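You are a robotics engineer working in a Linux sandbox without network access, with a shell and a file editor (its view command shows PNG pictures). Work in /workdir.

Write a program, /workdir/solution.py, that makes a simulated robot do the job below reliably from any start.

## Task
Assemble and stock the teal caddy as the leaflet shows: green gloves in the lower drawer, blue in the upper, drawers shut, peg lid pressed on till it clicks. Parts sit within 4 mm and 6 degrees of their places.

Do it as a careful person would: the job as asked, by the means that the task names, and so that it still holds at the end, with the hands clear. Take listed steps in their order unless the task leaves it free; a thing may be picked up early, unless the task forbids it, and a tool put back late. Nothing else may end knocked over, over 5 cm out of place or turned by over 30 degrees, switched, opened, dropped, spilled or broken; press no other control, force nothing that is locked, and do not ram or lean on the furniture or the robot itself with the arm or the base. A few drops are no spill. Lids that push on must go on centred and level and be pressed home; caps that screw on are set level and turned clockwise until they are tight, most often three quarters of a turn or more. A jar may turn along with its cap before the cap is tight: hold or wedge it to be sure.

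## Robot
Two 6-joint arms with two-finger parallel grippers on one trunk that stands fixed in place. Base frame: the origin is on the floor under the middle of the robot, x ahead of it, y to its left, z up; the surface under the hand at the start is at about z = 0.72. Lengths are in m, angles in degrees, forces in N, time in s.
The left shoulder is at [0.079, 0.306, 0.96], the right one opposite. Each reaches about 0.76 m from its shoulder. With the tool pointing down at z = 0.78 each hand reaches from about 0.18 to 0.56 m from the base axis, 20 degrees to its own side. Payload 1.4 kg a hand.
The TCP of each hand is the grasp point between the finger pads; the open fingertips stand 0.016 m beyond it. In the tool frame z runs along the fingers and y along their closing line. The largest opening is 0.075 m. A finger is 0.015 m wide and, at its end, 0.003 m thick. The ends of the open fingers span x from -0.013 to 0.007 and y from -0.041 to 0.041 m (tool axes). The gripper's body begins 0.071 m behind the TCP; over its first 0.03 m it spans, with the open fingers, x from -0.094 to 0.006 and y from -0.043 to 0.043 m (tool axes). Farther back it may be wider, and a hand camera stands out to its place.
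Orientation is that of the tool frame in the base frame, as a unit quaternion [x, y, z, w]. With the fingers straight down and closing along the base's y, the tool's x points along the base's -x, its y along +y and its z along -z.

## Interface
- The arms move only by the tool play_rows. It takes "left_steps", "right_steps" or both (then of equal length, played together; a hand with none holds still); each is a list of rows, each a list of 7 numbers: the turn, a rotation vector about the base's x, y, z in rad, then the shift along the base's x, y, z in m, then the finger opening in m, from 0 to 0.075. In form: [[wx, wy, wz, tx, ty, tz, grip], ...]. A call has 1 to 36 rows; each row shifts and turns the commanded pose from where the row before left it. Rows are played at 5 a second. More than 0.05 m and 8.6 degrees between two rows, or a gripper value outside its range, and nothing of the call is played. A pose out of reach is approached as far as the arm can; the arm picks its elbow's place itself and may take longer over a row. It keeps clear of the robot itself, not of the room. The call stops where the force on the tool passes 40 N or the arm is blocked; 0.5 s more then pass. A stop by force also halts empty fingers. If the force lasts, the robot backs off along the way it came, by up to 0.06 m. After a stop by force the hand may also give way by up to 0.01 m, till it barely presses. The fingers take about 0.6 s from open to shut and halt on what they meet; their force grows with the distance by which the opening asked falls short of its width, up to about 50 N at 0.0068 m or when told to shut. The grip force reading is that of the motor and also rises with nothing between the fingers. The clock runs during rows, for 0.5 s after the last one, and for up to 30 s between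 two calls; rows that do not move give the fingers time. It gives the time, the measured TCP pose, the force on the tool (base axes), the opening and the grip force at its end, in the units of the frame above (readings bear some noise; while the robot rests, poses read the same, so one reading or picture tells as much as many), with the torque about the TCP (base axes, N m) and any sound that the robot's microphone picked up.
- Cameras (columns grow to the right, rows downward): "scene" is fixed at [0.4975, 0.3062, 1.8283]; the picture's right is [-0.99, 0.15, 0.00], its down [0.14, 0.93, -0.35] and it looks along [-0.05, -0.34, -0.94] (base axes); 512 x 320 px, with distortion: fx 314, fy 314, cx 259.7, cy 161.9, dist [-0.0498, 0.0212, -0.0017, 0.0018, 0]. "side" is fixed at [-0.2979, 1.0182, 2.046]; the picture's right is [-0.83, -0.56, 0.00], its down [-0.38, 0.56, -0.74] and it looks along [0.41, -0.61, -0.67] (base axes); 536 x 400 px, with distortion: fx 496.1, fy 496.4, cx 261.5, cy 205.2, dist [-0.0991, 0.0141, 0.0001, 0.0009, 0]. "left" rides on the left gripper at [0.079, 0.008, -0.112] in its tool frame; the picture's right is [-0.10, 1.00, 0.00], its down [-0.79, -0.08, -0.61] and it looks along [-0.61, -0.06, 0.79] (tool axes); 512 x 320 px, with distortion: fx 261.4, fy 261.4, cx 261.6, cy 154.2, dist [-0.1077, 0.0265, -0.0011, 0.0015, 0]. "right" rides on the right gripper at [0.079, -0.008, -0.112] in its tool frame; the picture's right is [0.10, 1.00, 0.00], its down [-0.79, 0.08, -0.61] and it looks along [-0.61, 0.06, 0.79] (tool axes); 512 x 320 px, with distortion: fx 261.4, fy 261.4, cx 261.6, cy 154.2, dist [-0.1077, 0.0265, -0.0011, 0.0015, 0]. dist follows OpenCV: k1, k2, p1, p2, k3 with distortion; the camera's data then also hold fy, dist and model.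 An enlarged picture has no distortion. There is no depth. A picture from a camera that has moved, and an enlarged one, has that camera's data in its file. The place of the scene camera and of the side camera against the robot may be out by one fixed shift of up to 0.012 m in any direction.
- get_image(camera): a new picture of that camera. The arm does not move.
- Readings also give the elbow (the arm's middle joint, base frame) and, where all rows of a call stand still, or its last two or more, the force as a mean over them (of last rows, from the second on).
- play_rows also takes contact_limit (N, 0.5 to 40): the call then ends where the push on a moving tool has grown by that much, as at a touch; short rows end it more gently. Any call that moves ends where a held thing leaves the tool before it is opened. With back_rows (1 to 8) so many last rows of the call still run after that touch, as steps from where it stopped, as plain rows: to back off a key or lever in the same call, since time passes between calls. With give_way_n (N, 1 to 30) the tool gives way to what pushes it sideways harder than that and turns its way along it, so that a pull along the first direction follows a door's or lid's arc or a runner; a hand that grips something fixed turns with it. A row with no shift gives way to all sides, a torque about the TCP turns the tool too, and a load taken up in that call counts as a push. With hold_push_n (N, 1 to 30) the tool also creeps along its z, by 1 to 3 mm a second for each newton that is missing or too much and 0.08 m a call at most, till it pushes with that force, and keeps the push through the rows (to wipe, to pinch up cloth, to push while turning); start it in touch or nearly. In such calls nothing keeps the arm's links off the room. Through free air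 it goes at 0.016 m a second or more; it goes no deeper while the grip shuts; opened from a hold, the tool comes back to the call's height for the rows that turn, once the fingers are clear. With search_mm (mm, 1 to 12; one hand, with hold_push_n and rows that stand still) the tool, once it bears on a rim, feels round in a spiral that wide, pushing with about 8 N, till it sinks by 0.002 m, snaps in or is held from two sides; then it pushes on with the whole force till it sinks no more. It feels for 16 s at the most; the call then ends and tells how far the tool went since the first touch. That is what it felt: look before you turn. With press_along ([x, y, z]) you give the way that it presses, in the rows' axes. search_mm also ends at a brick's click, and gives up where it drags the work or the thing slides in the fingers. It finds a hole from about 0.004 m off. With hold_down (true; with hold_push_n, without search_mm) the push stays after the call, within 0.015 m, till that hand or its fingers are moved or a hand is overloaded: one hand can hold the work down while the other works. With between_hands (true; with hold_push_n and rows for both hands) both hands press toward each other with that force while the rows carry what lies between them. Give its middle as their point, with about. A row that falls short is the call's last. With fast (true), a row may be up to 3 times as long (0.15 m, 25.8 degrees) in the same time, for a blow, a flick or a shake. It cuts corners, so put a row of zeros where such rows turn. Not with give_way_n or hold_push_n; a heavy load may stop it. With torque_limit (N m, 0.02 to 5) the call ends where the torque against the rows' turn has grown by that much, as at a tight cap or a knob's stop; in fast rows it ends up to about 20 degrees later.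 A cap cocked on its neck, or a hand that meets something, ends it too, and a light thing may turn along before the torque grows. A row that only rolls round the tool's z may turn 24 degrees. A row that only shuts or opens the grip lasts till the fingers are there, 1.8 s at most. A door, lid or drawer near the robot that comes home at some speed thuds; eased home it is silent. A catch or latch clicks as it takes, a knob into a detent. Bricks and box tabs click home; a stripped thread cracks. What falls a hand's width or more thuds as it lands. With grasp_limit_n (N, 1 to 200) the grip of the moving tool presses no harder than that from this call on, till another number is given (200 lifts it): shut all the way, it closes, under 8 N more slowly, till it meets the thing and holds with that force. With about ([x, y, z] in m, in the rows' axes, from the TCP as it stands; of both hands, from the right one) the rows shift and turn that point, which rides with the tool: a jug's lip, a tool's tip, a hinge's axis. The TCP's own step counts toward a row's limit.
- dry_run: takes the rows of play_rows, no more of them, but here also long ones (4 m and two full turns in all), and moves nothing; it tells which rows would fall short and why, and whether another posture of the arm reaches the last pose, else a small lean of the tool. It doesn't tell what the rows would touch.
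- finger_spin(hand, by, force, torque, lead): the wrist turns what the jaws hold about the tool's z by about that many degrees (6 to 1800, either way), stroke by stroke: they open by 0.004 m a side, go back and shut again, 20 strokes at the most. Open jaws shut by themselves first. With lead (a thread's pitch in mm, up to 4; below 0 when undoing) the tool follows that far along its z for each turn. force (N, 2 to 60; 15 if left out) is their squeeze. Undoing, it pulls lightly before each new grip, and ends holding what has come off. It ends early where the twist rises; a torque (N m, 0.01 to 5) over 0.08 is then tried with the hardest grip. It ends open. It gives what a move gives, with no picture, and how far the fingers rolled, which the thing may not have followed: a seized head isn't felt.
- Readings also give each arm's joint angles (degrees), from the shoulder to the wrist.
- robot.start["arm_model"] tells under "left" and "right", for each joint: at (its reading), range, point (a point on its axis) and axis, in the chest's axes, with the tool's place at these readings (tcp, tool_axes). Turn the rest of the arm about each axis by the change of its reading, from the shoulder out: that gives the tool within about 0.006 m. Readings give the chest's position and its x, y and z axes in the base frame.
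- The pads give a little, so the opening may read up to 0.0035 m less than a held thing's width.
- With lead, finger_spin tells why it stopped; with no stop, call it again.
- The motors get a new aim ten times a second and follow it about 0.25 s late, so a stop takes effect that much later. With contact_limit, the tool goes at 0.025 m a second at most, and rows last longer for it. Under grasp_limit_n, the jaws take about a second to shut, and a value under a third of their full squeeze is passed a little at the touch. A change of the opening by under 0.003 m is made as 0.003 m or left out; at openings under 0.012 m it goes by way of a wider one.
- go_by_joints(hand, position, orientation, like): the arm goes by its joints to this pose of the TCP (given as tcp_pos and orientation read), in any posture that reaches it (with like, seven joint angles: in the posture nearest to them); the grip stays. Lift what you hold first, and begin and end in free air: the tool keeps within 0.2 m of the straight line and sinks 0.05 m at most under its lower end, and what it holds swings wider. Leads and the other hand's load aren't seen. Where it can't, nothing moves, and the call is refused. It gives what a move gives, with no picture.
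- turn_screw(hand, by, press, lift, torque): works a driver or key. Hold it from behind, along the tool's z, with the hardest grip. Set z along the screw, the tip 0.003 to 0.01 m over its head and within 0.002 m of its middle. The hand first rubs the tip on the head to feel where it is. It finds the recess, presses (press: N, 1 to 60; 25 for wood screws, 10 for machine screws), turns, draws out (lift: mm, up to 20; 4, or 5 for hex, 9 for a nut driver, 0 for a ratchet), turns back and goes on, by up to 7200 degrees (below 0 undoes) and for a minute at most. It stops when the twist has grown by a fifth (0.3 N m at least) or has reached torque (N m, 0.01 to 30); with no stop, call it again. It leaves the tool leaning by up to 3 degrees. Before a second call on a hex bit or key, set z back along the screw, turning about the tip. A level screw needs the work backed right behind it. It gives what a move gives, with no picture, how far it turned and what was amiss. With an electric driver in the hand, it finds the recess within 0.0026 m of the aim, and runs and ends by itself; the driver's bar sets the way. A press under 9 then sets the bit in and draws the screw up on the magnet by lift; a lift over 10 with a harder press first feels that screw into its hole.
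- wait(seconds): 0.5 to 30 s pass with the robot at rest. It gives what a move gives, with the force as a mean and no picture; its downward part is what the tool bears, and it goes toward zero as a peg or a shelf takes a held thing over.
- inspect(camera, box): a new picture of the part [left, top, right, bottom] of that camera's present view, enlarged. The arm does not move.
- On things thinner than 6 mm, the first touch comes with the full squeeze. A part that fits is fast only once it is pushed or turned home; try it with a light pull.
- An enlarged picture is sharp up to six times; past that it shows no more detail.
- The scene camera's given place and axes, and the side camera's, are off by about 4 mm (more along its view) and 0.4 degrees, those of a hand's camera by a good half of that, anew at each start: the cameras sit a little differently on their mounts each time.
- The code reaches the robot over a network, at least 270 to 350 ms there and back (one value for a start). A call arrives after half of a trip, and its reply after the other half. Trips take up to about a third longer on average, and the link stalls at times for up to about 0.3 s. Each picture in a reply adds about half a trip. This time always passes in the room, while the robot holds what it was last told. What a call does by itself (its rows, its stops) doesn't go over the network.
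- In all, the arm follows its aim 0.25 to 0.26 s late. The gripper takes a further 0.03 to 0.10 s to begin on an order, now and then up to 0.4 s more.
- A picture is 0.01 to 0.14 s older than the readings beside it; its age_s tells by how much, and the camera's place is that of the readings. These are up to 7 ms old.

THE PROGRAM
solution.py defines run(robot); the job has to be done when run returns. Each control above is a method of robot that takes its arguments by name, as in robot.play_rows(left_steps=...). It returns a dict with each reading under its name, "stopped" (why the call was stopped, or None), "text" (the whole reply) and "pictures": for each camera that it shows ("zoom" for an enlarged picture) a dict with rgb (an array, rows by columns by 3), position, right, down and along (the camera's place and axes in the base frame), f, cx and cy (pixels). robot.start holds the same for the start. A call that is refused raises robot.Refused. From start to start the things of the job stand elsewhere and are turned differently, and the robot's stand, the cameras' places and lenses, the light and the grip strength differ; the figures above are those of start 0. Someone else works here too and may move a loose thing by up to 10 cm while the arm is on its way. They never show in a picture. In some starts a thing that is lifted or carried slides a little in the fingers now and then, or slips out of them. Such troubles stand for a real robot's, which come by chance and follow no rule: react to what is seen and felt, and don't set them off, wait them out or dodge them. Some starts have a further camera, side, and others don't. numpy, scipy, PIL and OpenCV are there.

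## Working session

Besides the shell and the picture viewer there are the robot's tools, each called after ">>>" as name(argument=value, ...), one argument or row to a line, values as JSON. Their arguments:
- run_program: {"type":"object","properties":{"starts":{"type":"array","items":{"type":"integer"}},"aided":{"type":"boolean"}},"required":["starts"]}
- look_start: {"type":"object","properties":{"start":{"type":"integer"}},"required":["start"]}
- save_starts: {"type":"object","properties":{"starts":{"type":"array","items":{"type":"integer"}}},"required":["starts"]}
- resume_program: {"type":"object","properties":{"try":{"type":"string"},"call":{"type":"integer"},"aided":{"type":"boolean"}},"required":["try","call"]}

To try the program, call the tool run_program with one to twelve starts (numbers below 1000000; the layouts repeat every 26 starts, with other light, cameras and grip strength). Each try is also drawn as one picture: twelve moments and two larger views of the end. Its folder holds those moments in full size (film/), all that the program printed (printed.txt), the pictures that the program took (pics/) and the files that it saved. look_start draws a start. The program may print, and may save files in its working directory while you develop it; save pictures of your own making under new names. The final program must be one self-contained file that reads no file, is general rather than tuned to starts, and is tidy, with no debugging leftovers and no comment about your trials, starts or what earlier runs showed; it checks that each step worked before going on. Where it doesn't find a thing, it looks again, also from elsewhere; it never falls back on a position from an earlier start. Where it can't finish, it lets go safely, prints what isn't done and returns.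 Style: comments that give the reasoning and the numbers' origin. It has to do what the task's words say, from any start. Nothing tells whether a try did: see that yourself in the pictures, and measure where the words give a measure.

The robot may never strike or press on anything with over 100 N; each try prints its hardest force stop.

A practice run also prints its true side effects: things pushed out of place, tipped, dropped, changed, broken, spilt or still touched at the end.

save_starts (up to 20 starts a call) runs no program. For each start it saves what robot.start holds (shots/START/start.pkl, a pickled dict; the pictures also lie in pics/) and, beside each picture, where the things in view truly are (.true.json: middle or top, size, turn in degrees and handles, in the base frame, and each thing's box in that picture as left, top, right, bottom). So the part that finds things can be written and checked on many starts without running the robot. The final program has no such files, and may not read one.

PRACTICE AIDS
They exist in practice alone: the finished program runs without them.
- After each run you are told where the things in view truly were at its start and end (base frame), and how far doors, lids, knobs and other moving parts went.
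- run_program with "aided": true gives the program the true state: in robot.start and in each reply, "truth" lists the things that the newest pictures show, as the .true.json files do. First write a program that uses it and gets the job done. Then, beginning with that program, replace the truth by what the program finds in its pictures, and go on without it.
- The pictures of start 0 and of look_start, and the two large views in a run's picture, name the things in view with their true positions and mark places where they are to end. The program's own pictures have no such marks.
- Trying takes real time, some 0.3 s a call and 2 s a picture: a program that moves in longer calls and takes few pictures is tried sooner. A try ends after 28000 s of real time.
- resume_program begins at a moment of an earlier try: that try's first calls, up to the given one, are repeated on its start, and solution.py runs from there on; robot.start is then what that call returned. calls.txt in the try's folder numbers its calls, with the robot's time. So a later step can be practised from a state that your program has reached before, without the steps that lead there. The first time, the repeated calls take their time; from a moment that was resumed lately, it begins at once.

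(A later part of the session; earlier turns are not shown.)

```bash
cd /workdir; cat src/belief.py src/vision.py
```

```text
# ---------------------------------------------------------------- what is believed about places

def spreads(mm, degrees):
    """Standard deviations of a twist, from those along and about the three axes."""
    return np.r_[np.broadcast_to(mm, 3) / 1000.0, np.radians(np.broadcast_to(degrees, 3))]


class Node:
    """A frame that hangs on a parent frame, or on the base. Its error is a twist in its own axes."""

    def __init__(self, local, parent=None, solids=(), blur=0.0005):
        self.local, self.parent, self.solids, self.blur = local, parent, list(solids), blur
        self.slot = None

    def world(self):
        return self.local if self.parent is None else self.parent.world() @ self.local

    def corners(self):
        return np.vstack([s.corners for s in self.solids])

    def state(self):
        return self.local, self.parent

    def restore(self, state):
        self.local, self.parent = state

    def nudge(self, change):
        self.local = nudged(self.local, change)

    def slopes(self):
        return adjoint(self.world())


class Belief:
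    """The nodes with the joint covariance of their errors: an iterated Kalman filter whose measurements are edges."""

    def __init__(self):
        self.nodes, self.P = [], np.zeros((0, 0))

    def add(self, node, spread):
        node.slot = slice(len(self.P), len(self.P) + len(spread))
        self.nodes.append(node)
        self.P = np.pad(self.P, (0, len(spread)))
        self.loosen(node, spread)
        return node

    def loosen(self, node, spread, frame=None):
        """Adds doubt about a node, along its own axes or those of a frame given in them."""
        root = np.diag(spread) if frame is None else adjoint(frame) * spread
        self.P[node.slot, node.slot] += root @ root.T

    def put(self, node, local, parent, spread, frame=None):
        """Sets a node's place anew, whatever was believed of it before."""
        node.local, node.parent = local, parent
        self.P[node.slot], self.P[:, node.slot] = 0, 0
        self.loosen(node, spread, frame)

    def slopes(self, node):
        """The twist of the node about the base's origin for each error in the belief."""
        A = np.zeros((6, len(self.P)))
        while node is not None:
            A[:, node.slot] = node.slopes()
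            node = node.parent
        return A

    def rehang(self, node, parent):
        """Gives a node another parent and leaves it where it is."""
        T = node.world()
        F = np.eye(len(self.P))
        F[node.slot] = adjoint(inv(T)) @ (self.slopes(node) - self.slopes(parent))
        node.local, node.parent = (T if parent is None else inv(parent.world()) @ T), parent
        self.P = F @ self.P @ F.T

    def nudge(self, change):
        for node in self.nodes:
            if np.abs(change[node.slot]).max() > 1e-6:
                node.nudge(change[node.slot])

    def save(self):
        return [node.state() for node in self.nodes], self.P.copy()

    def restore(self, saved):
        for node, state in zip(self.nodes, saved[0]):
            node.restore(state)
        self.P = saved[1].copy()

    def outlines(self, pictures, things, scene):
        return [o for o in (Outline(p, t, scene) for p in pictures for t in things if p.shows(t)) if len(o.points) >= 4]

    def relative(self, outline):
        return self.slopes(outline.thing) - self.slopes(outline.picture.node)

    def doubts(self, outlines):
        """The belief's three main errors for these outlines, one spread each, and how many pixels each moves them."""
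        root = np.linalg.cholesky(self.P)
        J = np.vstack([o.slopes() @ self.relative(o) for o in outlines]) @ root
        squares, ways = np.linalg.eigh(J.T @ J)
        # An edge shows only the part of a shift that runs across it: half of it, in the mean of squares.
        return ways.T[:-4:-1] @ root.T, np.sqrt(2 * np.abs(squares[:-4:-1]) / len(J))

    def fit(self, pictures, things, scene, reaches, start=None):
        """Moves the nodes till the things' edges lie on those in the pictures; tells each thing's hits."""
        prior = np.linalg.inv(self.P)
        total = np.zeros(len(prior)) if start is None else start.copy()
        self.nudge(total)
        for reach in reaches:
            outlines = self.outlines(pictures, things, scene)
            links = [self.relative(o) for o in outlines]
            for o in outlines:
                o.measure(reach)
            for spread in reach * np.array([0.8, 0.55, 0.4, 0.35]):
                H, b = prior.copy(), -prior @ total
                for o, A in zip(outlines, links):
                    gap, weight = o.match(spread)
                    J = o.slopes()
                    weighed = J.T * weight / (max(1.2, spread) ** 2 + o.shared)
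                    H += A.T @ (weighed @ J) @ A
                    b += A.T @ (weighed @ gap)
                change = np.linalg.solve(H, b)
                self.nudge(change)
                total += change
        self.P = np.linalg.inv(H)
        self.P = (self.P + self.P.T) / 2
        return {t: np.concatenate([[]] + [o.hits() for o in outlines if o.thing is t]) for t in things}

    def register(self, pictures, things, scene):
        """Fits things as widely as the doubt about them calls for. A poor fit leaves the belief as it was."""
        outlines = self.outlines(pictures, things, scene)
        if not outlines:
            return {}
        things = list(dict.fromkeys(o.thing for o in outlines))
        ways, sizes = self.doubts(outlines)
        reaches = [r for r in (18, 10, 5) if r < 4 * np.linalg.norm(sizes)] + [3]
        # Beyond about 8 px a fit may settle on the wrong edges, so it is also begun from either side.
        starts = sorted(itertools.product(*[(0, 1.3, -1.3) if size > 6 else (0,) for size in sizes]), key=np.linalg.norm)
        saved, best = self.save(), (-1.0,)
        for start in starts[:19]:
            self.restore(saved)
            hits = self.fit(pictures, things, scene, reaches, np.array(start) @ ways)
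            best = max(best, (support(*hits.values()), hits, self.save()), key=lambda result: result[0])
            if best[0] > 0.72:
                break
        self.restore(best[2] if best[0] > SEEN else saved)
        return best[1]


# Right fits find 0.6 to 0.9 of their edge points, wrong ones mostly under 0.4.
SEEN = 0.45


def support(*hits):
    """The share of expected edge points that were found; a handful of points proves little."""
    return float(sum(np.sum(h) for h in hits) / (sum(len(h) for h in hits) + 4))


def candidates(picture, thing, scene, places, stances):
    """Tries a thing at all these places (4 mm apart) in all these stances; gives the likeliest poses, best first."""
    camera = inv(picture.node.world())
    places = places[picture.inside(picture.project(places), 0)]
    if not len(places):
        return []
    middle = places[np.linalg.norm(places - places.mean(0), axis=1).argmin()]
    slack = int(np.clip(round(0.001 * picture.f[0] / apply(camera, middle)[2]), 1, 3))
    found = []
    for stance in stances:
        model = Node(pose(None, middle) @ stance, None, thing.solids)
        o = Outline(picture, model, scene, 4.0)
        probes = np.random.default_rng(0).permutation(np.flatnonzero(o.clear))[:60]
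        if len(probes) < 8:
            continue
        left, score = apply(camera, places), np.zeros(len(places))
        for k, i in enumerate(probes):
            uv = picture.lens(left + camera[:3, :3] @ apply(stance, o.points[i]))
            u, v = np.clip(uv + 1, 0, picture.size - 1).astype(int).T
            score += picture.edge_map(o.step[i], o.normal[i], slack)[v // 2, u // 2] * picture.unclaimed[v, u]
            if k in (7, 19):
                best = np.argsort(-score)[:max(len(score) // 6, 50)]
                left, score = left[best], score[best]
        found += [(score[i] / 255 / len(probes), pose(None, apply(inv(camera), left[i])) @ stance)
                  for i in np.argsort(-score)[:12]]
    chosen = []
    for score, T in sorted(found, key=lambda pair: -pair[0]):
        if score > 0.3 and all(apart(T, other)[0] > 25 or apart(T, other)[1] > 25 for other in chosen):
            chosen.append(T)
            if len(chosen) == 5:
                break
    return chosen


class Sighting:
    """A drawing of a thing near pose T, slid over an enlarged picture to where it fits best.

    From afar the white parts' edges run together; whole drawings still tell lid, drawer and divider apart.
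    """

    def __init__(self, picture, thing, T, scene):
        self.picture, self.thing = picture, thing
        eye, corners = picture.node.world()[:3, 3], apply(T, thing.corners())
        uv = picture.project(corners)
        low, size = uv.min(0).astype(int) - 8, np.ptp(uv, axis=0).astype(int) + 16
        rays = picture.rays(low + np.dstack(np.meshgrid(*map(np.arange, size))).reshape(-1, 2))
        depth, colour, normal, which = cast(eye, rays, [Node(T, None, thing.solids)] + [t for t in scene if t is not thing])
        # Floors next to a wall lie in its soft shadow.
        colour[eye[2] + depth * rays[:, 2] < TRAY_Z + 0.009] *= 0.66
        self.mask = cv2.dilate((which == 0).astype(np.uint8).reshape(size[::-1]), np.ones((7, 7)))
        self.drawing = detail(cv2.GaussianBlur(shade(colour, normal).reshape(*size[::-1], 3), (0, 0), 1.1)) * self.mask[..., None]
        middle = low + (size - 1) / 2
        fits = cv2.matchTemplate(self.window(middle, 12), self.drawing, cv2.TM_CCORR)
        self.middle = middle + cv2.minMaxLoc(fits)[3] - 12
        a, b = (ray * (corners[:, 2].max() - eye[2]) / ray[2] for ray in picture.rays(np.array([middle, self.middle])))
        self.pose = pose(None, b - a) @ T
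        self.weigh()

    def window(self, middle, margin):
        size = tuple(n + 2 * margin for n in self.mask.shape[::-1])
        cut = lambda image: cv2.getRectSubPix(np.ascontiguousarray(image), size, tuple(middle))
        return np.dstack([cut(self.picture.detail[..., k]) for k in range(3)])

    def weigh(self):
        """How much of the picture's detail the drawing explains, and how alike the two are (1 at the most)."""
        a, b = self.drawing.ravel(), (self.window(self.middle, 0) * self.mask[..., None]).ravel()
        self.strength, self.likeness = a @ b / math.sqrt(a @ a + 1e-6), 2 * (a @ b) / (a @ a + b @ b + 1e-6)
        return self.strength

    def claim(self):
        """What belongs to a known thing is no evidence for another."""
        corner = self.middle - (np.array(self.mask.shape[::-1]) - 1) / 2
        free = 1 - cv2.warpAffine(self.mask, np.c_[np.eye(2), corner], tuple(self.picture.size.tolist()))
        self.picture.detail *= free[..., None]
        self.picture.unclaimed *= free


# ---------------------------------------------------------------- pictures and the edges in them

def camera_pose(data):
    R = Rotation.from_matrix(np.array([data['right'], data['down'], data['along']], float).T).as_matrix()
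    return pose(R, data['position'])


def tones(rgb):
    """Log brightness and two log colour ratios: light and colour cast only shift these."""
    L = np.log(np.maximum(rgb, 0) + 12.0)
    return np.stack([L.mean(-1), L[..., 0] - L[..., 1], L[..., 2] - L[..., 1]], -1)


def detail(rgb):
    """Tones less their mean over a few pixels: rims, edges and patches of colour stay, soft shadows go."""
    tone = tones(rgb).astype(np.float32)
    return tone - np.dstack([cv2.GaussianBlur(tone[..., k], (0, 0), px) for k, px in enumerate((3, 8, 8))])


def shade(colour, normal):
    """Light comes from above: an upright face shows about 0.6 as bright as a level one."""
    return colour * (0.6 + 0.4 * normal[..., 2:])


def is_clear(step):
    """Whether a step in tone is large enough for its sign to hold in any light."""
    return np.abs(step).max(-1, initial=0) > 0.25


def likeness(change, step):
    """How well a measured change of tone fits an expected step, from 0 to 1."""
    hue = (step[..., 1:] ** 2).sum(-1)
    by_hue = (change[..., 1:] * step[..., 1:]).sum(-1) / np.maximum(0.35 * hue, 1e-6)
    by_light = np.where(is_clear(step), change[..., 0] * np.sign(step[..., 0]) / 0.12,
                        np.minimum(np.abs(change[..., 0]) / 0.2, 0.5))
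    colourless = np.clip(1.5 - np.hypot(change[..., 1], change[..., 2]) / 0.3, 0.1, 1)
    return np.clip(np.where(hue > 0.09, by_hue, colourless * np.minimum(by_light, 1)), 0, 1)


class Picture:
    """One picture with its lens; the camera's place is a node of the belief, so that it can be fitted."""

    def __init__(self, data, node):
        self.node = node
        self.raw = data  #dev
        self.rgb = cv2.GaussianBlur(np.asarray(data['rgb'], np.float32), (0, 0), 0.8)
        self.size = np.array(self.rgb.shape[1::-1])
        self.f = np.array([data['f'], data.get('fy', data['f'])])
        self.centre = np.array([data['cx'], data['cy']])
        self.dist = np.array(data.get('dist', np.zeros(5)), float)
        self.changes, self.maps = {}, {}
        self.unclaimed = np.ones(self.rgb.shape[:2], np.float32)

    def lens(self, X):
        """Pixels of points in the camera's frame."""
        flat = X[..., :2] / np.maximum(X[..., 2:], 1e-3)
        if not self.dist.any():
            return flat * self.f + self.centre
        x, y = flat.T
        k1, k2, p1, p2, k3 = self.dist
        r2 = np.minimum(x * x + y * y, 2.5)
        s = 1 + r2 * (k1 + r2 * (k2 + r2 * k3))
        bent = [x * s + 2 * p1 * x * y + p2 * (r2 + 2 * x * x), y * s + p1 * (r2 + 2 * y * y) + 2 * p2 * x * y]
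        return np.array(bent).T * self.f + self.centre

    def project(self, X):
        return self.lens(apply(inv(self.node.world()), X))

    def rays(self, uv):
        """Unit rays through pixels of a picture without distortion."""
        rays = np.c_[(uv - self.centre) / self.f, np.ones(len(uv))] @ self.node.world()[:3, :3].T
        return rays / np.linalg.norm(rays, axis=1)[:, None]

    def inside(self, uv, margin):
        return ((uv > margin) & (uv < self.size - 1 - margin)).all(-1)

    def shows(self, thing):
        """False where a thing surely lies outside the picture."""
        X = apply(inv(self.node.world()) @ thing.world(), thing.corners())
        uv = self.lens(X)
        return X[:, 2].max() > 0 and (uv.max(0) > 0).all() and (uv.min(0) < self.size).all()

    def box_round(self, X):
        """The part of the picture that holds these points, for an enlargement of five times at the most."""
        uv = np.clip(self.project(X), 0, self.size)
        half = self.size / 2 * np.clip((np.ptp(uv, axis=0) / self.size).max(), 0.2, 1)
        middle = np.clip((uv.min(0) + uv.max(0)) / 2, half, self.size - half)
        return np.r_[middle - half, middle + half].astype(int).tolist()

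    def at(self, uv):
        return cv2.remap(self.rgb, np.asarray(uv, np.float32), None, cv2.INTER_LINEAR, borderMode=cv2.BORDER_REPLICATE)

    def edge_map(self, step, normal, slack):
        """For every second pixel, how well an edge with about this step and direction fits within slack of them."""
        way = int(round(math.atan2(normal[1], normal[0]) * 8 / math.pi)) % 16
        kind = np.r_[0, np.round(step[1:] * 3) / 3] if np.hypot(*step[1:]) > 0.3 else np.r_[np.sign(step[0]), 0, 0]
        if way >= 8:
            way, kind = way - 8, -kind
        if way not in self.changes:
            grid = np.dstack(np.meshgrid(*(np.arange(0, n, 2) for n in self.size)))
            across = 1.5 * np.array([math.cos(way * math.pi / 8), math.sin(way * math.pi / 8)])
            self.changes[way] = tones(self.at(grid + across)) - tones(self.at(grid - across))
        key = (way, slack, *kind)
        if key not in self.maps:
            fits = (255 * likeness(0.6 * self.changes[way], kind.astype(np.float32))).astype(np.uint8)
            wide = cv2.dilate(fits, cv2.getStructuringElement(cv2.MORPH_ELLIPSE, (2 * slack + 1,) * 2))
            self.maps[key] = cv2.blur(wide, (3, 3))
        return self.maps[key]


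def cast(eye, rays, things):
    """What unit rays from the eye meet first: its distance, colour and normal, and the thing's index."""
    with np.errstate(divide='ignore', invalid='ignore'):
        depth = np.where(rays[:, 2] < 0, (TRAY_Z - 0.006 - eye[2]) / rays[:, 2], np.inf)
        colour = np.tile(np.array(TABLE, float), (len(rays), 1))
        normal = np.tile([0.0, 0.0, 1.0], (len(rays), 1))
        which = np.full(len(rays), -1)
        for k, thing in enumerate(things):
            T = thing.world()
            origin, D = apply(inv(T), eye), rays @ T[:3, :3]
            balls = np.array([s.ball for s in thing.solids])
            middles = balls[:, :3] - origin
            passing = np.maximum(middles @ D.T, 0) ** 2 > ((middles ** 2).sum(1) - balls[:, 3] ** 2)[:, None]
            for j in np.flatnonzero(passing.any(1)):
                s, near = thing.solids[j], np.flatnonzero(passing[j])
                slope = s.normals @ D[near].T
                t = (s.offsets - s.normals @ origin)[:, None] / slope
                enter = np.where(slope < 0, t, -np.inf)
                t0, t1 = enter.max(0), np.where(slope >= 0, t, np.inf).min(0)
                hit = (t0 < t1) & (t0 > 0) & (t0 < depth[near])
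                i = near[hit]
                depth[i], colour[i], which[i] = t0[hit], s.colour, k
                normal[i] = s.normals[enter[:, hit].argmax(0)] @ T[:3, :3].T
    return depth, colour, normal, which


class Outline:
    """Points on those edges of a thing that a picture should show, with the step in tone across each."""

    def __init__(self, picture, thing, scene, spacing=6.0):
        self.picture, self.thing = picture, thing
        camera, T = picture.node.world(), thing.world()
        eye = camera[:3, 3]
        ends = []
        for s in thing.solids:
            facing = (s.normals @ apply(inv(T), eye) > s.offsets)[s.edge_faces]
            ends.append(s.edges[((facing[:, 0] != facing[:, 1]) | (facing.all(1) & s.crease)) & s.sharp])
        ends = np.concatenate(ends)
        span = np.linalg.norm(picture.project(apply(T, ends[:, 0])) - picture.project(apply(T, ends[:, 1])), axis=1)
        # Edges shorter than the spacing get a point by turns.
        count = np.clip(np.floor(span / spacing + np.arange(len(span)) * 0.618 % 1), 0, 300).astype(int)
        edge = np.repeat(np.arange(len(ends)), count)
        share = (np.arange(len(edge)) - np.repeat(np.cumsum(count) - count, count) + 0.5) / count[edge]
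        along = ends[edge, 1] - ends[edge, 0]
        P = ends[edge, 0] + share[:, None] * along
        X = apply(T, P)
        uv = picture.project(X)
        keep = picture.inside(uv, 4) & ((X - eye) @ camera[:3, 2] > 0.02)
        P, X, uv, along, edge = P[keep], X[keep], uv[keep], along[keep] @ T[:3, :3].T, edge[keep]
        unit = lambda v: v / np.maximum(np.linalg.norm(v, axis=1), 1e-12)[:, None]
        tangent = unit(picture.project(X + 1e-4 * unit(along)) - uv)
        rays, distance = unit(X - eye), np.linalg.norm(X - eye, axis=1)
        side = unit(np.cross(rays, along)) / picture.f[0]
        rays = np.array([rays + px * side for px in (0, -1.3, 1.3, -0.4, 0.4)])
        met = cast(eye, rays.reshape(-1, 3), [thing] + [t for t in scene if t is not thing])
        depth, colour, normal, which = (a.reshape((5, len(P)) + a.shape[1:]) for a in met)
        # Two rays to each side, since a thin rim blends with its wall.
        shaded = shade(colour, normal)
        step = tones((shaded[2] + shaded[4]) / 2) - tones((shaded[1] + shaded[3]) / 2)
        folded = (normal[1] * normal[2]).sum(1) < 0.9
        depth = np.minimum(depth, 9)
        jumps = np.abs(depth[1] - depth[2]) > 0.008
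        # Inside corners lie in soft shadow, so a step in brightness alone can't be counted on there.
        hollow = ~jumps & (((depth[1, :, None] * rays[1] - depth[2, :, None] * rays[2]) * normal[2]).sum(1) > 1e-5)
        step[hollow, 0] = np.clip(step[hollow, 0], -0.2, 0.2)
        unhidden = (depth[0] > distance - 0.0005) & (np.minimum(depth[1], depth[2]) > distance - 0.03)
        keep = unhidden & (folded | jumps | (np.abs(step).max(1, initial=0) > 0.1)) & (which[1:3] == 0).any(0)
        self.points, self.uv, self.step, self.tangent = P[keep], uv[keep], step[keep], tangent[keep]
        self.normal = self.tangent @ np.array([[0.0, 1.0], [-1.0, 0.0]])
        self.clear = is_clear(self.step)
        # All points of an edge share its error in the model, so together they count as one measurement of it.
        self.shared = np.bincount(edge[keep])[edge[keep]] * (thing.blur * picture.f[0] / distance[keep]) ** 2

    def measure(self, reach):
        """Looks this many pixels to both sides of each point for steps like the expected one."""
        offsets = np.arange(-reach - 2, reach + 3.0)
        line = self.uv[:, None] + offsets[:, None] * self.normal[:, None]
        profile = sum(self.picture.at(line + k * self.tangent[:, None]) for k in (-2, -1, 0, 1, 2)) / 5
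        slope = np.linalg.norm(profile[:, 2:] - profile[:, :-2], axis=2)
        before, here, after = slope[:, :-2], slope[:, 1:-1], slope[:, 2:]
        peak = (here >= before) & (here > after) & self.picture.inside(line[:, 2:-2], 1)
        tone = tones(profile)
        self.found = offsets[2:-2] + peak * 0.5 * (before - after) / np.minimum(before - 2 * here + after, -1e-6)
        self.quality = peak * likeness(tone[:, 4:] - tone[:, :-4], self.step[:, None]) * here / (here + 6.0)

    def match(self, spread):
        """Each point's distance (px) to its likeliest step, and the weight that this deserves."""
        moved = ((self.picture.project(apply(self.thing.world(), self.points)) - self.uv) * self.normal).sum(1)
        gap = self.found - moved[:, None]
        weight = self.quality / (1 + (gap / spread) ** 2) ** 2
        best = np.arange(len(gap)), weight.argmax(1)
        return gap[best], weight[best]

    def slopes(self):
        """How far each point moves across its edge (px) with a twist of the thing about the base's origin."""
        camera = self.picture.node.world()
        X = apply(self.thing.world(), self.points)
        C = apply(inv(camera), X)
        n = self.normal * self.picture.f
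        g = (np.c_[n, -(n * C[:, :2]).sum(1) / C[:, 2]] / C[:, 2:]) @ camera[:3, :3].T
        return np.c_[g, np.cross(X, g)]

    def hits(self):
        """For each clear edge point, how surely it lies on a fitting step."""
        return np.minimum(self.match(2.0)[1][self.clear] / 0.4, 1)
```

```bash
cd /workdir; cat src/arm.py src/plan.py
```

```text
# ---------------------------------------------------------------- an arm

class Joints(Node):
    """The arm from its foot to its tool. Its errors: each joint's zero, and how far each yields under its load."""

    def __init__(self, chain, foot):
        super().__init__(np.eye(4), foot)
        self.chain, self.home, self.error = chain, foot.local.copy(), np.zeros(12)
        self.read(chain.at)

    def load(self, q):
        """Gravity's torque on the joints (N m) for rough link masses; only its pattern over postures matters."""
        T, P, A = self.chain.links(q)
        places = np.array([P[1], (P[1] + P[2]) / 2, (P[2] + P[3]) / 2, P[3], P[5], apply(T, [-0.04, 0, -0.11])])
        weights = np.outer([0, 1.3, 1.0, 0.45, 0.35, 0.7], [0, 0, -9.81])
        return np.array([np.cross(places[i:] - P[i], weights[i:]).sum(0) @ A[i] for i in range(6)])

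    def read(self, q):
        self.q, self.torque = q, self.load(q)
        self.restore(self.error)

    def state(self):
        return self.error

    def restore(self, state):
        self.error = state
        T, self.points, self.axes = self.chain.links(self.q + self.offsets(self.torque))
        self.local = inv(self.home) @ T

    def offsets(self, torque):
        return self.error[:6] + self.error[6:] * torque

    def nudge(self, change):
        self.restore(self.error + change)

    def slopes(self):
        J = adjoint(self.parent.world() @ inv(self.home)) @ np.c_[np.cross(self.points, self.axes), self.axes].T
        return np.c_[J, J * self.torque]


def between(A, B, share):
    return pose(rot(share * rotvec(B[:3, :3] @ A[:3, :3].T)) @ A[:3, :3], A[:3, 3] + share * (B[:3, 3] - A[:3, 3]))


def line(A, B, pace):
    """Poses from A (left out) to B, at most pace mm apart; a degree counts as 4 mm, about the hand's length."""
    mm, degrees = apart(A, B)
    n = max(1, math.ceil(max(mm, 4 * degrees) / pace))
    return [between(A, B, (k + 1) / n) for k in range(n)]


class Arm:
    """Moves one hand to true poses, through what is believed about its errors."""

    # Half the dead zone that friction gives each joint, from the lag between command and reading.
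    PLAY = np.radians([0.12, 0.22, 0.22, 0.2, 0.2, 0.12])
    # What the joints' errors leave unexplained; it changes with the posture.
    DRIFT = spreads(1.0, 0.2)
    # The motors' torque for each radian that a joint is held back (N m), from force readings against a fixed thing.
    STIFFNESS = np.array([80, 80, 80, 10, 10, 10])
    OPEN = 0.075

    def __init__(self, robot, belief, hand):
        self.robot, self.belief, self.hand, self.side = robot, belief, hand, 1 if hand == 'left' else -1
        start = robot.start
        self.chain = Chain(start['arm_model'][hand], pose(np.array(start['chest axes']).T, start['chest position']))
        self.mount = inv(self.chain.tool) @ camera_pose(start['pictures'][hand])
        self.foot = belief.add(Node(pose(None, self.chain.point[0])), spreads(5, 0.4))
        self.joints = belief.add(Joints(self.chain, self.foot), np.radians([2.5] * 6 + [0.01, 0.1, 0.3, 0.5, 0.5, 0.01]))
        self.tool = belief.add(Node(np.eye(4), self.joints, hand_shape(self.OPEN), 0.0007), self.DRIFT)
        self.camera = belief.add(Node(self.mount, self.tool), spreads(2.5, 0.25))
        self.view = Picture(start['pictures'][hand], self.camera)
        self.back = wrist_shape(1000 * self.mount[1, 3])
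        self.command, self.aim = self.chain.tool, self.chain.at
        self.way, self.bias = np.zeros(6), np.zeros(6)
        self.opening = self.grip = self.OPEN
        self.held = self.source = self.width = self.reply = None
        self.parked = False
        self.skins = {}

    def skin(self, opening):
        """Points all over the hand at this opening."""
        key = round(opening, 3)
        if key not in self.skins:
            self.skins[key] = np.vstack([skin(hand_shape(key)[1:] + self.back[1:], 0.005),
                                         skin(hand_shape(key)[:1] + self.back[:1], 0.012)])
        return self.skins[key]

    def bones(self, T):
        """Points along the arm and the hand's camera with the tool at T."""
        P = self.chain.links(self.chain.inverse(T)[0][0])[1]
        joints = np.vstack([P[[1, 2, 3, 5]], apply(T, [(-0.04, 0, -0.09), (0, 0, -0.02), self.mount[:3, 3]])])
        return np.vstack([np.linspace(a, b, 6) for a, b in zip(joints, joints[1:])])

    def note(self, T):
        """Takes in a reading of the tool's pose."""
        q = self.chain.inverse(T)[0][0]
        moved = np.linalg.norm(q - self.joints.q)
        self.joints.read(q)
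        if moved > 0.003:
            kept, slot = math.exp(-moved / 0.6), self.tool.slot
            self.tool.local = between(np.eye(4), self.tool.local, kept)
            self.belief.P[slot] *= kept
            self.belief.P[:, slot] *= kept
            self.belief.loosen(self.tool, np.hypot(self.DRIFT * math.sqrt(1 - kept ** 2), spreads(0.25, 0.04)))

    def picture(self, points=None):
        """The camera's whole view, or the part round these points enlarged."""
        if points is None:
            data = self.robot.get_image(camera=self.hand)['pictures'][self.hand]
        else:
            data = self.robot.inspect(camera=self.hand, box=self.view.box_round(points))['pictures']['zoom']
        self.note(camera_pose(data) @ inv(self.mount))
        return Picture(data, self.camera)

    def solve(self, poses, exact=True):
        """The joint readings at which the tool truly has these poses, and the elbow's bend there."""
        q, bend = self.chain.inverse(self.joints.home @ inv(self.foot.local) @ np.array(poses) @ inv(self.tool.local))
        torques = np.array([self.joints.load(each) for each in q]) if exact else self.joints.torque
        return q - self.joints.offsets(torques), bend

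    def ease(self, poses):
        """0 where a pose is barely reached, 1 where elbow, joint ranges and trunk leave plenty of room."""
        q, bend = self.solve(poses, False)
        margin = np.minimum(q - self.chain.range[:, 0], self.chain.range[:, 1] - q).min(1)
        # The robot keeps the hand's camera clear of its shoulders and the beam under them; these limits are dry_run's.
        x, _, z = self.chain.carry(q, self.mount[:3, 3]).T
        ahead = x - np.interp(z, (0.9, 0.95, 1.0, 1.05), (0.197, 0.16, 0.16, 0.05))
        return np.min([(np.degrees(bend) - 14) / 28, (np.degrees(margin) - 2) / 12, ahead / 0.015], 0, initial=1)

    def follow(self, angles, free=True, **options):
        """Plays rows that lead the joints through these readings. Only in free air is the lag learnt."""
        rows = []
        for q in np.clip(angles, *(self.chain.range + (0.015, -0.015)).T):
            self.way = np.clip(self.way + 2 * (q - self.aim) / self.PLAY, -1, 1)
            self.aim = q
            goal = self.chain.forward(q + self.bias + self.PLAY * self.way)
            for T in line(self.command, goal, 34):
                rows.append([*rotvec(T[:3, :3] @ self.command[:3, :3].T), *(T[:3, 3] - self.command[:3, 3]), self.grip])
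                self.command = T
        for first in range(0, len(rows), 36):
            amiss = self.play(rows[first:first + 36], **options)
            if amiss:
                return amiss
        if free:
            self.bias += 0.8 * np.clip(self.aim - self.joints.q, -0.02, 0.02)
            self.aim = self.joints.q
        return None

    def play(self, rows, **options):
        """Tells why the rows were stopped or fell short, if they did."""
        self.reply = self.robot.play_rows(**{self.hand + '_steps': np.array(rows, float).tolist()}, **options)
        reading = pose(Rotation.from_quat(self.reply[self.hand + '_orientation']).as_matrix(), self.reply[self.hand + '_tcp_pos'])
        self.note(reading)
        self.opening = self.reply[self.hand + '_opening']
        self.tool.solids = hand_shape(self.opening)
        tell(self)  #dev
        amiss = self.reply['stopped'] or next((self.reply[key] for key in self.reply if 'out of reach' in key), None)
        if amiss:
            # The robot goes on from the pose that it got to.
            self.command, self.aim, self.way = reading, self.joints.q, np.zeros(6)
        return amiss

    def move(self, *goals, pace=10, **options):
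        """Straight from goal to goal, pace mm a row."""
        poses, self.parked = [self.tool.world()], False
        for goal in goals:
            poses += line(poses[-1], goal, pace)
        return self.follow(self.solve(poses[1:])[0], **options)

    def settle(self, goal, within, tries=3):
        """Moves till the tool is within so many mm of the goal, as far as friction lets it."""
        for _ in range(tries):
            mm, degrees = apart(self.tool.world(), goal)
            if max(mm, 2 * degrees) < within or self.move(goal, pace=4):
                break

    def haul(self, goal):
        """Moves a load that drags. The lag that it causes is learnt, and forgotten at the end to leave no strain."""
        bias = self.bias.copy()
        self.settle(goal, 2.0, 4)
        self.bias = bias
        self.follow([self.joints.q], free=False)

    def press(self, force):
        """Pushes on what the tool touches with this force (N, base axes), eases off and tells what was heard.

        The wrist is eight times softer than the elbow, so a straight command would push sideways as well.
        """
        q = self.joints.q
        T, points, axes = self.chain.links(q)
        lag = np.cross(axes, T[:3, 3] - points) @ force / self.STIFFNESS
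        self.follow([q + share * lag for share in np.sin(np.linspace(0, math.pi, 21)[1:]) ** 2], free=False)
        return self.reply.get('heard') or ''

    def set_grip(self, opening, **options):
        self.grip = float(np.clip(opening, 0, self.OPEN))
        self.play([[0] * 6 + [self.grip]] * 2, **options)

    def is_holding(self):
        """The pads give, so the opening reads up to 3.5 mm less than a held part is wide."""
        return max(self.width - 0.0045, 0.001) < self.opening < self.width + 0.003

    def release(self):
        """Openings under 12 mm are only reached by way of a wider one."""
        self.set_grip(max(self.width + 0.007, 0.013))


# ---------------------------------------------------------------- room for the hand, and choice of grasp

class Relief:
    """The height of everything on the tray in 1 mm cells, also grown by several gaps.

    A pose that clears it can be reached and left straight from above.
    """

    GAPS = (0, 2, 4, 7, 14)

    def __init__(self, things, tray):
        self.origin, self.shape = tray.world()[:2, 3] - (0.45, 0.65), (900, 1300)
        self.height = np.full(self.shape, TRAY_Z, np.float32)
        for T, solids in [(tray.world(), SHAPES['beyond'])] + [(t.world(), t.solids) for t in things]:
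            for s in solids:
                self.add(T, s)
        self.grown = {}

    def add(self, T, solid):
        V = apply(T, solid.corners)
        cells = np.clip(np.round((V[:, :2] - self.origin) * 1000), 0, np.array(self.shape) - 1).astype(np.int32)
        low = cells.min(0)
        mask = np.zeros(cells.max(0) - low + 1, np.uint8)
        cv2.fillConvexPoly(mask, cv2.convexHull(np.ascontiguousarray((cells - low)[:, ::-1])), 1)
        ij = np.argwhere(mask) + low
        N = solid.normals @ T[:3, :3].T
        offsets, up = solid.offsets + N @ T[:3, 3], N[:, 2] > 0.3
        z = ((offsets[up] - (ij / 1000 + self.origin) @ N[up, :2].T) / N[up, 2]).min(1, initial=V[:, 2].max())
        self.height[tuple(ij.T)] = np.maximum(self.height[tuple(ij.T)], z)

    def rise(self, poses, points, gap):
        """How far each pose of these points has to rise to keep this gap (mm); below 0 where it has more."""
        if gap not in self.grown:
            disc = cv2.getStructuringElement(cv2.MORPH_ELLIPSE, (2 * gap + 1,) * 2)
            self.grown[gap] = cv2.dilate(self.height, disc) + np.float32(gap / 1000)
        poses, points, rises = np.array(poses, np.float32), points.astype(np.float32), [np.zeros(0)]
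        for first in range(0, len(poses), 100):
            T = poses[first:first + 100]
            X = T[:, :3, :3] @ points.T + T[:, :3, 3:]
            i, j = (np.clip(((X[:, k] - np.float32(self.origin[k])) * 1000 + 0.5).astype(np.int32), 0, self.shape[k] - 1)
                    for k in (0, 1))
            rises.append((self.grown[gap][i, j] - X[:, 2]).max(1))
        return np.concatenate(rises)

    def room(self, poses, points):
        """A mark for the gap that each pose keeps: below 0 where it collides, 1 from 7 mm on."""
        marks, left = np.full(len(poses), -1.0), np.arange(len(poses))
        for gap, mark in zip(self.GAPS, (0.1, 0.55, 0.9, 1.0)):
            left = left[self.rise(poses[left], points, gap) < 0]
            marks[left] = mark
        return marks


def pinches(width, azimuths, tilts, places, cost=lambda *place: 0.0):
    """Grasps of an upright part: the tool's pose in the part's frame, the width (m) and a cost.

    The places are the TCP's (forward, up) in mm. A steep tool sees more, so lean costs a little.
    """
    return [(turn(z=azimuth) @ shift(x, 0, z) @ aim(0, tilt), width / 1000, tilt / 400 + cost(x, z))
            for x, z in places for azimuth in azimuths for tilt in tilts]


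ALL_ROUND, EITHER_END, TILTS = range(0, 360, 10), (0, 180), range(10, 61, 5)
GRASPS = dict(
    long=pinches(4, [0], TILTS, [(x, 55) for x in range(-55, 1, 5)], lambda x, z: abs(x) / 500),
    short=pinches(4, [0], TILTS, [(x, 42) for x in range(-25, 6, 10)], lambda x, z: abs(x + 5) / 300),
    drawer=pinches(9.4, [0], TILTS, itertools.product((-90, -92, -94, -96), (26, 29, 32)), lambda x, z: (z - x) / 100),
    green=pinches(55, EITHER_END, TILTS, itertools.product((-45, -35, -25), (18, 22)), lambda x, z: (z - x) / 500),
    lid=pinches(22, ALL_ROUND, TILTS, [(0, 33)]),
    tape=pinches(49, ALL_ROUND, TILTS, [(0, 19)]),
    red=pinches(56, EITHER_END, TILTS, [(-3, 68), (-3, 74)], lambda x, z: z / 200),
    pink=pinches(22, ALL_ROUND, TILTS, [(0, 106)]),
    brown=pinches(19, ALL_ROUND, TILTS, [(0, 74)]),
    yellow=pinches(39, ALL_ROUND, TILTS, [(0, 74)]),
    purple=pinches(34, ALL_ROUND, TILTS, [(0, 68)]),
    caddy=[(shift(0, 26.5, 0) @ G, width, cost) for G, width, cost in
           pinches(3, [0], TILTS, [(x, 96) for x in range(-60, 1, 15)], lambda x, z: abs(x) / 300)])
GRASPS['blue'] = GRASPS['green']


def approach_opening(width):
    """9 mm to spare on either side, as far as the hand opens."""
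    return min(width + 0.018, Arm.OPEN)


def worth(*marks):
    """The worst mark decides; the others break ties."""
    return np.min(marks, 0) + 0.1 * np.sum(marks, 0)


class Choice:
    """The grasps by which one arm can pick a part up where it is now."""

    def __init__(self, arm, part, relief):
        self.arm, self.part = arm, part
        G, widths, costs = (np.array(column) for column in zip(*GRASPS[part.kind]))
        picks = part.world() @ G
        marks = np.minimum(arm.ease(picks), arm.ease(shift(0, 0, 60) @ picks))
        rooms = np.full(len(G), -1.0)
        for width in set(widths):
            i = np.flatnonzero((marks > 0) & (widths == width))
            rooms[i] = relief.room(picks[i], arm.skin(approach_opening(width)))
        good = rooms > 0
        self.grasps, self.widths, self.costs = G[good], widths[good], costs[good] - costs.min()
        self.eases, self.rooms = marks[good], rooms[good]

    def placings(self, ways):
        """For each way (poses that the part goes through) and each grasp: the tool's poses, and the ease of the worst."""
        tools = np.array(ways)[:, None] @ self.grasps[None, :, None]
        return tools, self.arm.ease(tools).reshape(tools.shape[:3]).min(2)

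    def best(self, ways, costs, relief):
        """The best pair of way and grasp, as (worth, way's index, grasp, width)."""
        best = (-9.0, None, None, None)
        if not len(self.grasps):
            return best
        tools, eases = self.placings(ways)
        costs = np.add.outer(costs, self.costs)
        hoped = worth(*np.broadcast_arrays(eases, self.eases, self.rooms, 1.0)) - costs
        for k in np.argsort(-hoped, None)[:3000]:
            i, j = np.unravel_index(k, hoped.shape)
            if hoped[i, j] <= best[0]:
                break
            room = relief.room(tools[i, j], self.arm.skin(self.widths[j] + 0.005)).min()
            value = worth(eases[i, j], self.eases[j], self.rooms[j], room) - costs[i, j]
            if min(room, eases[i, j]) > 0 and value > best[0]:
                best = (value, i, self.grasps[j], self.widths[j])
        return best
```

```bash
cd /workdir; cat src/kin.py src/debug.py t/a.py; cat lg.sh; cat ed.py
```

```text
"""Assembles and stocks the teal caddy, in the order of its leaflet.

The arms are soft and their readings are degrees off, while the parts fit with half a millimetre to spare.
So everything rests on pictures: each thing has a solid model whose edges are fitted to them, and one
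Gaussian belief holds the places of the things together with the errors of the arms and the cameras.
Shapes are given in mm and all else in m; the shapes were measured in enlarged pictures.
"""
import itertools
import math

import cv2
import numpy as np
from scipy.spatial import ConvexHull
from scipy.spatial.transform import Rotation


# ---------------------------------------------------------------- rigid motions and the arm's geometry

def rot(v):
    return cv2.Rodrigues(np.asarray(v, float).reshape(3, 1))[0]


def rotvec(R):
    return Rotation.from_matrix(R).as_rotvec()


def pose(R=None, p=(0, 0, 0)):
    T = np.eye(4)
    if R is not None:
        T[:3, :3] = R
    T[:3, 3] = p
    return T


def shift(x, y, z):
    """A pure shift, given in mm."""
    return pose(None, (x / 1000, y / 1000, z / 1000))


def turn(x=0.0, y=0.0, z=0.0):
    """A pure turn, given as a rotation vector in degrees."""
    return pose(rot(np.radians([x, y, z])))


def turned(T, degrees):
    """T turned about the vertical through its own origin."""
    return pose(turn(z=degrees)[:3, :3] @ T[:3, :3], T[:3, 3])


def inv(T):
    return pose(T[:3, :3].T, -T[:3, :3].T @ T[:3, 3])


def apply(T, X):
    return np.asarray(X, float) @ T[:3, :3].T + T[:3, 3]


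def nudged(T, twist):
    return T @ pose(rot(twist[3:]), twist[:3])


def twist_between(A, B):
    """The shift and turn, in A's axes, that take A to B."""
    D = inv(A) @ B
    return np.r_[D[:3, 3], rotvec(D[:3, :3])]


def apart(A, B):
    """How far two poses are from each other, in mm and degrees."""
    twist = twist_between(A, B)
    return 1000 * np.linalg.norm(twist[:3]), math.degrees(np.linalg.norm(twist[3:]))


def adjoint(T):
    """Takes a twist in T's own axes to one about the base's origin."""
    A = np.zeros((6, 6))
    A[:3, :3] = A[3:, 3:] = T[:3, :3]
    A[:3, 3:] = np.cross(T[:3, 3], T[:3, :3].T).T
    return A


def heading(T):
    return math.degrees(math.atan2(T[1, 0], T[0, 0]))


def aim(azimuth, tilt, roll=0.0):
    """The tool leaning by tilt from straight down, its fingers pointing toward azimuth and its camera behind."""
    return turn(z=azimuth) @ turn(y=180 - tilt) @ turn(z=roll)


def angle_about(axis, a, b):
    """The signed angles from a to b, seen along the axis."""
    dot = lambda u, v: (u * v).sum(-1)
    return np.arctan2(dot(axis, np.cross(a, b)), dot(a, b) - dot(a, axis) * dot(b, axis))


def spun(axis, angle, v):
    """The vectors v turned about the axis by these angles."""
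    c, s = np.cos(angle)[:, None], np.sin(angle)[:, None]
    return v * c + np.cross(axis, v) * s + axis * (axis * v).sum(-1, keepdims=True) * (1 - c)


class Chain:
    """An arm as its model tells it: a swivel, three joints in one plane and a wrist whose two axes meet."""

    USED = [0, 1, 3, 4, 5, 6]

    def __init__(self, model, chest):
        take = lambda key: np.array(model[key], float)[self.USED]
        self.at, self.range = np.radians(take('at')), np.radians(take('range'))
        self.point = apply(chest, take('point'))
        axis = take('axis') @ chest[:3, :3].T
        self.axis = axis / np.linalg.norm(axis, axis=1)[:, None]
        self.tool = chest @ pose(Rotation.from_matrix(np.array(model['tool_axes']).T).as_matrix(), model['tcp'])

    def forward(self, q):
        return self.links(q)[0]

    def carry(self, q, point):
        """Where a point of the tool's frame lies for each row of joint angles."""
        X = apply(self.tool, point)
        for i in reversed(range(6)):
            X = self.point[i] + spun(self.axis[i], q[:, i] - self.at[i], X - self.point[i])
        return X

    def links(self, q):
        """The tool's pose, and a point on each joint's axis with its direction."""
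        T = np.eye(4)
        points, axes = np.empty((6, 3)), np.empty((6, 3))
        for i in range(6):
            points[i], axes[i] = apply(T, self.point[i]), T[:3, :3] @ self.axis[i]
            R = rot(self.axis[i] * (q[i] - self.at[i]))
            T = T @ pose(R, self.point[i] - R @ self.point[i])
        return T @ self.tool, points, axes

    def inverse(self, goals):
        """Joint angles for tool poses, elbow up, and the elbow's bend from straight (below 0: out of reach)."""
        P, A, n = self.point, self.axis, self.axis[1]
        G = np.reshape(goals, (-1, 4, 4)) @ inv(self.tool)
        R = G[:, :3, :3]
        rest = P[5] + A[5] * (A[5] @ (P[4] - P[5]))
        wrist = R @ rest + G[:, :3, 3] - P[0]
        swivel = angle_about(A[0], np.cross(n, [0, 0, 1.0]), wrist)
        wrist, along, across = (spun(A[0], -swivel, v) for v in (wrist, R @ A[5], R @ A[4]))
        hinge = np.cross(n, along) * np.sign(A[4] @ np.cross(n, A[5]))
        hinge /= np.maximum(np.linalg.norm(hinge, axis=1), 1e-9)[:, None]
        pitch = angle_about(n, A[4], hinge)
        span = P[0] + wrist - spun(n, pitch, rest - P[3]) - P[1]
        upper, fore = P[2] - P[1], P[3] - P[2]
        cosine = ((span ** 2).sum(1) - upper @ upper - fore @ fore) / (2 * math.sqrt((upper @ upper) * (fore @ fore)))
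        bend = np.arccos(np.clip(cosine, -1, 1))
        elbow = bend - angle_about(n, upper, fore)
        shoulder = angle_about(n, upper + spun(n, elbow, fore), span)
        q = self.at + np.c_[swivel, shoulder, elbow, pitch - shoulder - elbow,
                            angle_about(hinge, spun(n, pitch, A[5]), along), angle_about(along, hinge, across)]
        middle = self.range.mean(1)
        return (q - middle + math.pi) % (2 * math.pi) - math.pi + middle, bend - np.maximum(cosine - 1, 0)


# ---------------------------------------------------------------- development only
import pickle, sys, types, time, os
np.set_printoptions(precision=2, suppress=True, linewidth=220)
DEV = types.SimpleNamespace(calls=0, truth={}, spent={}, t0=time.time(), show=True, quiet=False)


def note(*a, out=False):
    words = [f'[{DEV.calls}]'] + [f'{x:.2f}' if isinstance(x, (float, np.floating)) else x for x in a]
    with open('log.txt', 'a') as f:
        print(*words, file=f)
    if out:
        print(*words)


def tw(A, B):
    t = twist_between(A, B)
    return np.r_[t[:3] * 1000, np.degrees(t[3:])]


class Counted:
    def __init__(self, robot):
        self.robot, self.start, self.Refused = robot, robot.start, robot.Refused
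        self.log('start', {}, self.start)

    def log(self, name, kw, r):
        if type(self.robot).__name__ != 'Replay':
            r = dict(r, pictures={c: {k: v for k, v in p.items() if k != 'rgb'} for c, p in (r.get('pictures') or {}).items()})
            with open('replies.pkl', 'ab') as f:
                pickle.dump((DEV.calls, name, kw, r), f)

    def __getattr__(self, name):
        def call(**kw):
            t = time.time()
            r = getattr(self.robot, name)(**kw)
            DEV.spent[name] = np.add(DEV.spent.get(name, 0), (1, time.time() - t, max(len(kw.get('left_steps', [])), len(kw.get('right_steps', [])))))
            DEV.calls += 1
            self.log(name, kw, r)
            if r.get('truth'):
                DEV.truth = r['truth']
            return r
        return call


def tell(arm):
    r = arm.reply
    text = [l for l in r['text'].splitlines() if any(w in l.lower() for w in ('sound', 'click', 'thud', 'heard', 'felt', 'sank', 'touch', 'reach'))]
    if not DEV.quiet or text or r['stopped']:
        note(' ', arm.hand[0], 'tcp', arm.tool.world()[:3, 3] * 1000, 'lag', (arm.chain.forward(arm.joints.q)[:3, 3] - arm.chain.forward(arm.aim)[:3, 3]) * 1000,
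             'F', r[arm.hand + '_ft_force'], 'op', 1000 * arm.opening, r['stopped'] or '', *text)


def show(bench, pics, name, hits=None):
    if hits is not None:
        note('look', name, ' '.join(f"{getattr(t, 'kind', 'hand')}:{support(h):.2f}/{len(h)}" for t, h in hits.items() if len(h) > 8 and 'holder' not in getattr(t, 'kind', '')))
    if not DEV.show:
        return
    ims, scene = [], bench.scene()
    with open('looks.pkl', 'ab') as f:
        pickle.dump(dict(call=DEV.calls, name=name, truth=DEV.truth, things=[(t.kind, t.world(), t.parent is not None and t.parent is not bench.caddy) for t in scene[:-2]],
                         hands=[(a.tool.world(), a.opening) for a in bench.arms],
                         pics=[dict(p.raw, pose=p.node.world(), rgb=cv2.imencode('.jpg', p.raw['rgb'], [cv2.IMWRITE_JPEG_QUALITY, 96])[1])
                               for p in (pics if isinstance(pics, list) else [pics])]), f)
    for pic in pics if isinstance(pics, list) else [pics]:
        scale = 1.5 if pic.size[1] < 400 else 1
        im = cv2.resize(np.clip(pic.rgb[:, :, ::-1] * 1.3, 0, 255).astype(np.uint8), None, fx=scale, fy=scale, interpolation=cv2.INTER_CUBIC)
        for o in bench.belief.outlines([pic], scene[1:], scene):
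            o.measure(3)
            for (u, v), w, s in zip((o.uv + 0.5) * scale - 0.5, o.match(2.0)[1], o.clear):
                cv2.circle(im, (int(round(u)), int(round(v))), 1, (0, 255, 0) if w > 0.25 else ((0, 0, 255) if s else (255, 0, 255)), -1)
        ims.append(im)
    cv2.imwrite(f'o{DEV.calls:03d}_{name}.jpg', np.hstack(ims), [cv2.IMWRITE_JPEG_QUALITY, 88])


def true_of(part):
    """The truth about a thing; of a Thing, as the believed middle less the true one."""
    name = part if isinstance(part, str) else part.kind
    found = [t for t in DEV.truth or [] if dict(lid='peg lid').get(name, name) in t['name']]
    if isinstance(part, str):
        return [(*(round(1000 * v) for v in t['centre']), t['yaw'], t['tilt']) for t in found]
    middle = apply(part.world(), (part.low + part.high) / 2)
    t = min(found, key=lambda t: np.linalg.norm(middle - t['centre']), default=None)
    return '' if t is None else f"off {np.round(1000 * (middle - t['centre'])).astype(int)} tilt {t['tilt']}"


def tell_plan(value, f):
    g = f.grasp
    note('plan', f.step.name, f.arm.hand, value, 'turn', heading(inv(f.step.seat) @ f.seat), 'last', f.last[2, 3] * 1000, 'at', g[:3, 3] * 1000,
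         'azimuth', round(math.degrees(math.atan2(g[1, 2], g[0, 2]))), 'tilt', round(math.degrees(math.acos(-g[2, 2]))))


class Saver(pickle.Pickler):
    def persistent_id(self, obj):
        if isinstance(obj, Counted):
            return ('robot',)
        if isinstance(obj, Step):
            return ('step', STEPS.index(obj))
        if isinstance(obj, type) and globals().get(obj.__name__) is obj and obj is not Rotation:
            return ('class', obj.__name__)
        return None

    def reducer_override(self, obj):
        if not isinstance(obj, type) and globals().get(type(obj).__name__) is type(obj) and not isinstance(obj, Counted):
            state = {k: v for k, v in obj.__dict__.items()}
            if isinstance(obj, Thing):
                state['solids'] = None
            if isinstance(obj, Picture):
                state['changes'], state['maps'], state['rgb'], state['raw'] = {}, {}, None, None
            if isinstance(obj, Arm):
                state['skins'], state['reply'] = {}, None
            return object.__new__, (type(obj),), state
        return NotImplemented


def checkpoint(job, name):
    note('checkpoint', name, f'real {time.time() - DEV.t0:.0f} s, cpu {time.process_time():.0f} s', DEV.spent)
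    with open(f'ck{DEV.calls:03d}.pkl', 'wb') as f:
        Saver(f).dump(job)


def load_job(path, robot):
    class Loader(pickle.Unpickler):
        def persistent_load(self, pid):
            return robot if pid[0] == 'robot' else STEPS[pid[1]] if pid[0] == 'step' else globals()[pid[1]]
    job = Loader(open(path, 'rb')).load()
    DEV.calls = int(os.path.basename(path)[2:-4])
    for n in job.belief.nodes:
        if isinstance(n, Thing):
            n.solids, n.round = SHAPES[n.kind], YAWS.get(n.kind) == [0]
    for a in job.arms:
        a.back, a.tool.solids = wrist_shape(1000 * a.mount[1, 3]), hand_shape(a.opening)
    return job
def run(robot):
    robot = Counted(robot)
    if RESUME:
        job = load_job(min(RESUME, key=lambda r: abs(r[0] - robot.start['clock']))[1], robot)
    else:
        job = Job(robot)
        job.begin()
    try:
        for step in STEPS[len(job.done):globals().get('UNTIL', 99)]:
            checkpoint(job, step.name)
            job.carry_out(step)
        job.use()
    except Trouble as t:
        note('TROUBLE', t, out=True)
    checkpoint(job, 'end')
#!/bin/bash
# lg.sh run [from [to]] : compact log
awk -v a=${2:-0} -v b=${3:-99999} '{ if (match($0,/^\[[0-9]+\]/)) n=substr($0,2,RLENGTH-2)+0; if (n>=a && n<=b) print }' /workdir/runs/$1/log.txt | sed -E 's/  +/ /g; s/\[ /[/g; s/ \]/]/g; s/ lag \[[^]]*\]//; s/ real .*//' | python3 -c "
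import sys,re
for l in sys.stdin:
    l=l.rstrip()
    if ' look ' in l and '$V'=='':
        l=' '.join(w for w in l.split() if ':' not in w or float(w.split(':')[1].split('/')[0])<0.5 or w.startswith('caddy'))
    print(re.sub(r'(\d\.\d)\d+',r'\1',l) if ' look ' not in l else l)
" | cut -c1-220
"""Helpers for editing the sources: from ed import *"""
def sub(f,a,b,n=1):
    f=f if '/' in f else f'/workdir/src/{f}.py'; s=open(f).read(); assert a in s,(f,a); open(f,'w').write(s.replace(a,b,n))
def span(f,a,b,new):
    f=f if '/' in f else f'/workdir/src/{f}.py'; s=open(f).read(); i=s.index(a); j=s.index(b,i) if b else len(s); open(f,'w').write(s[:i]+new+s[j:])
```

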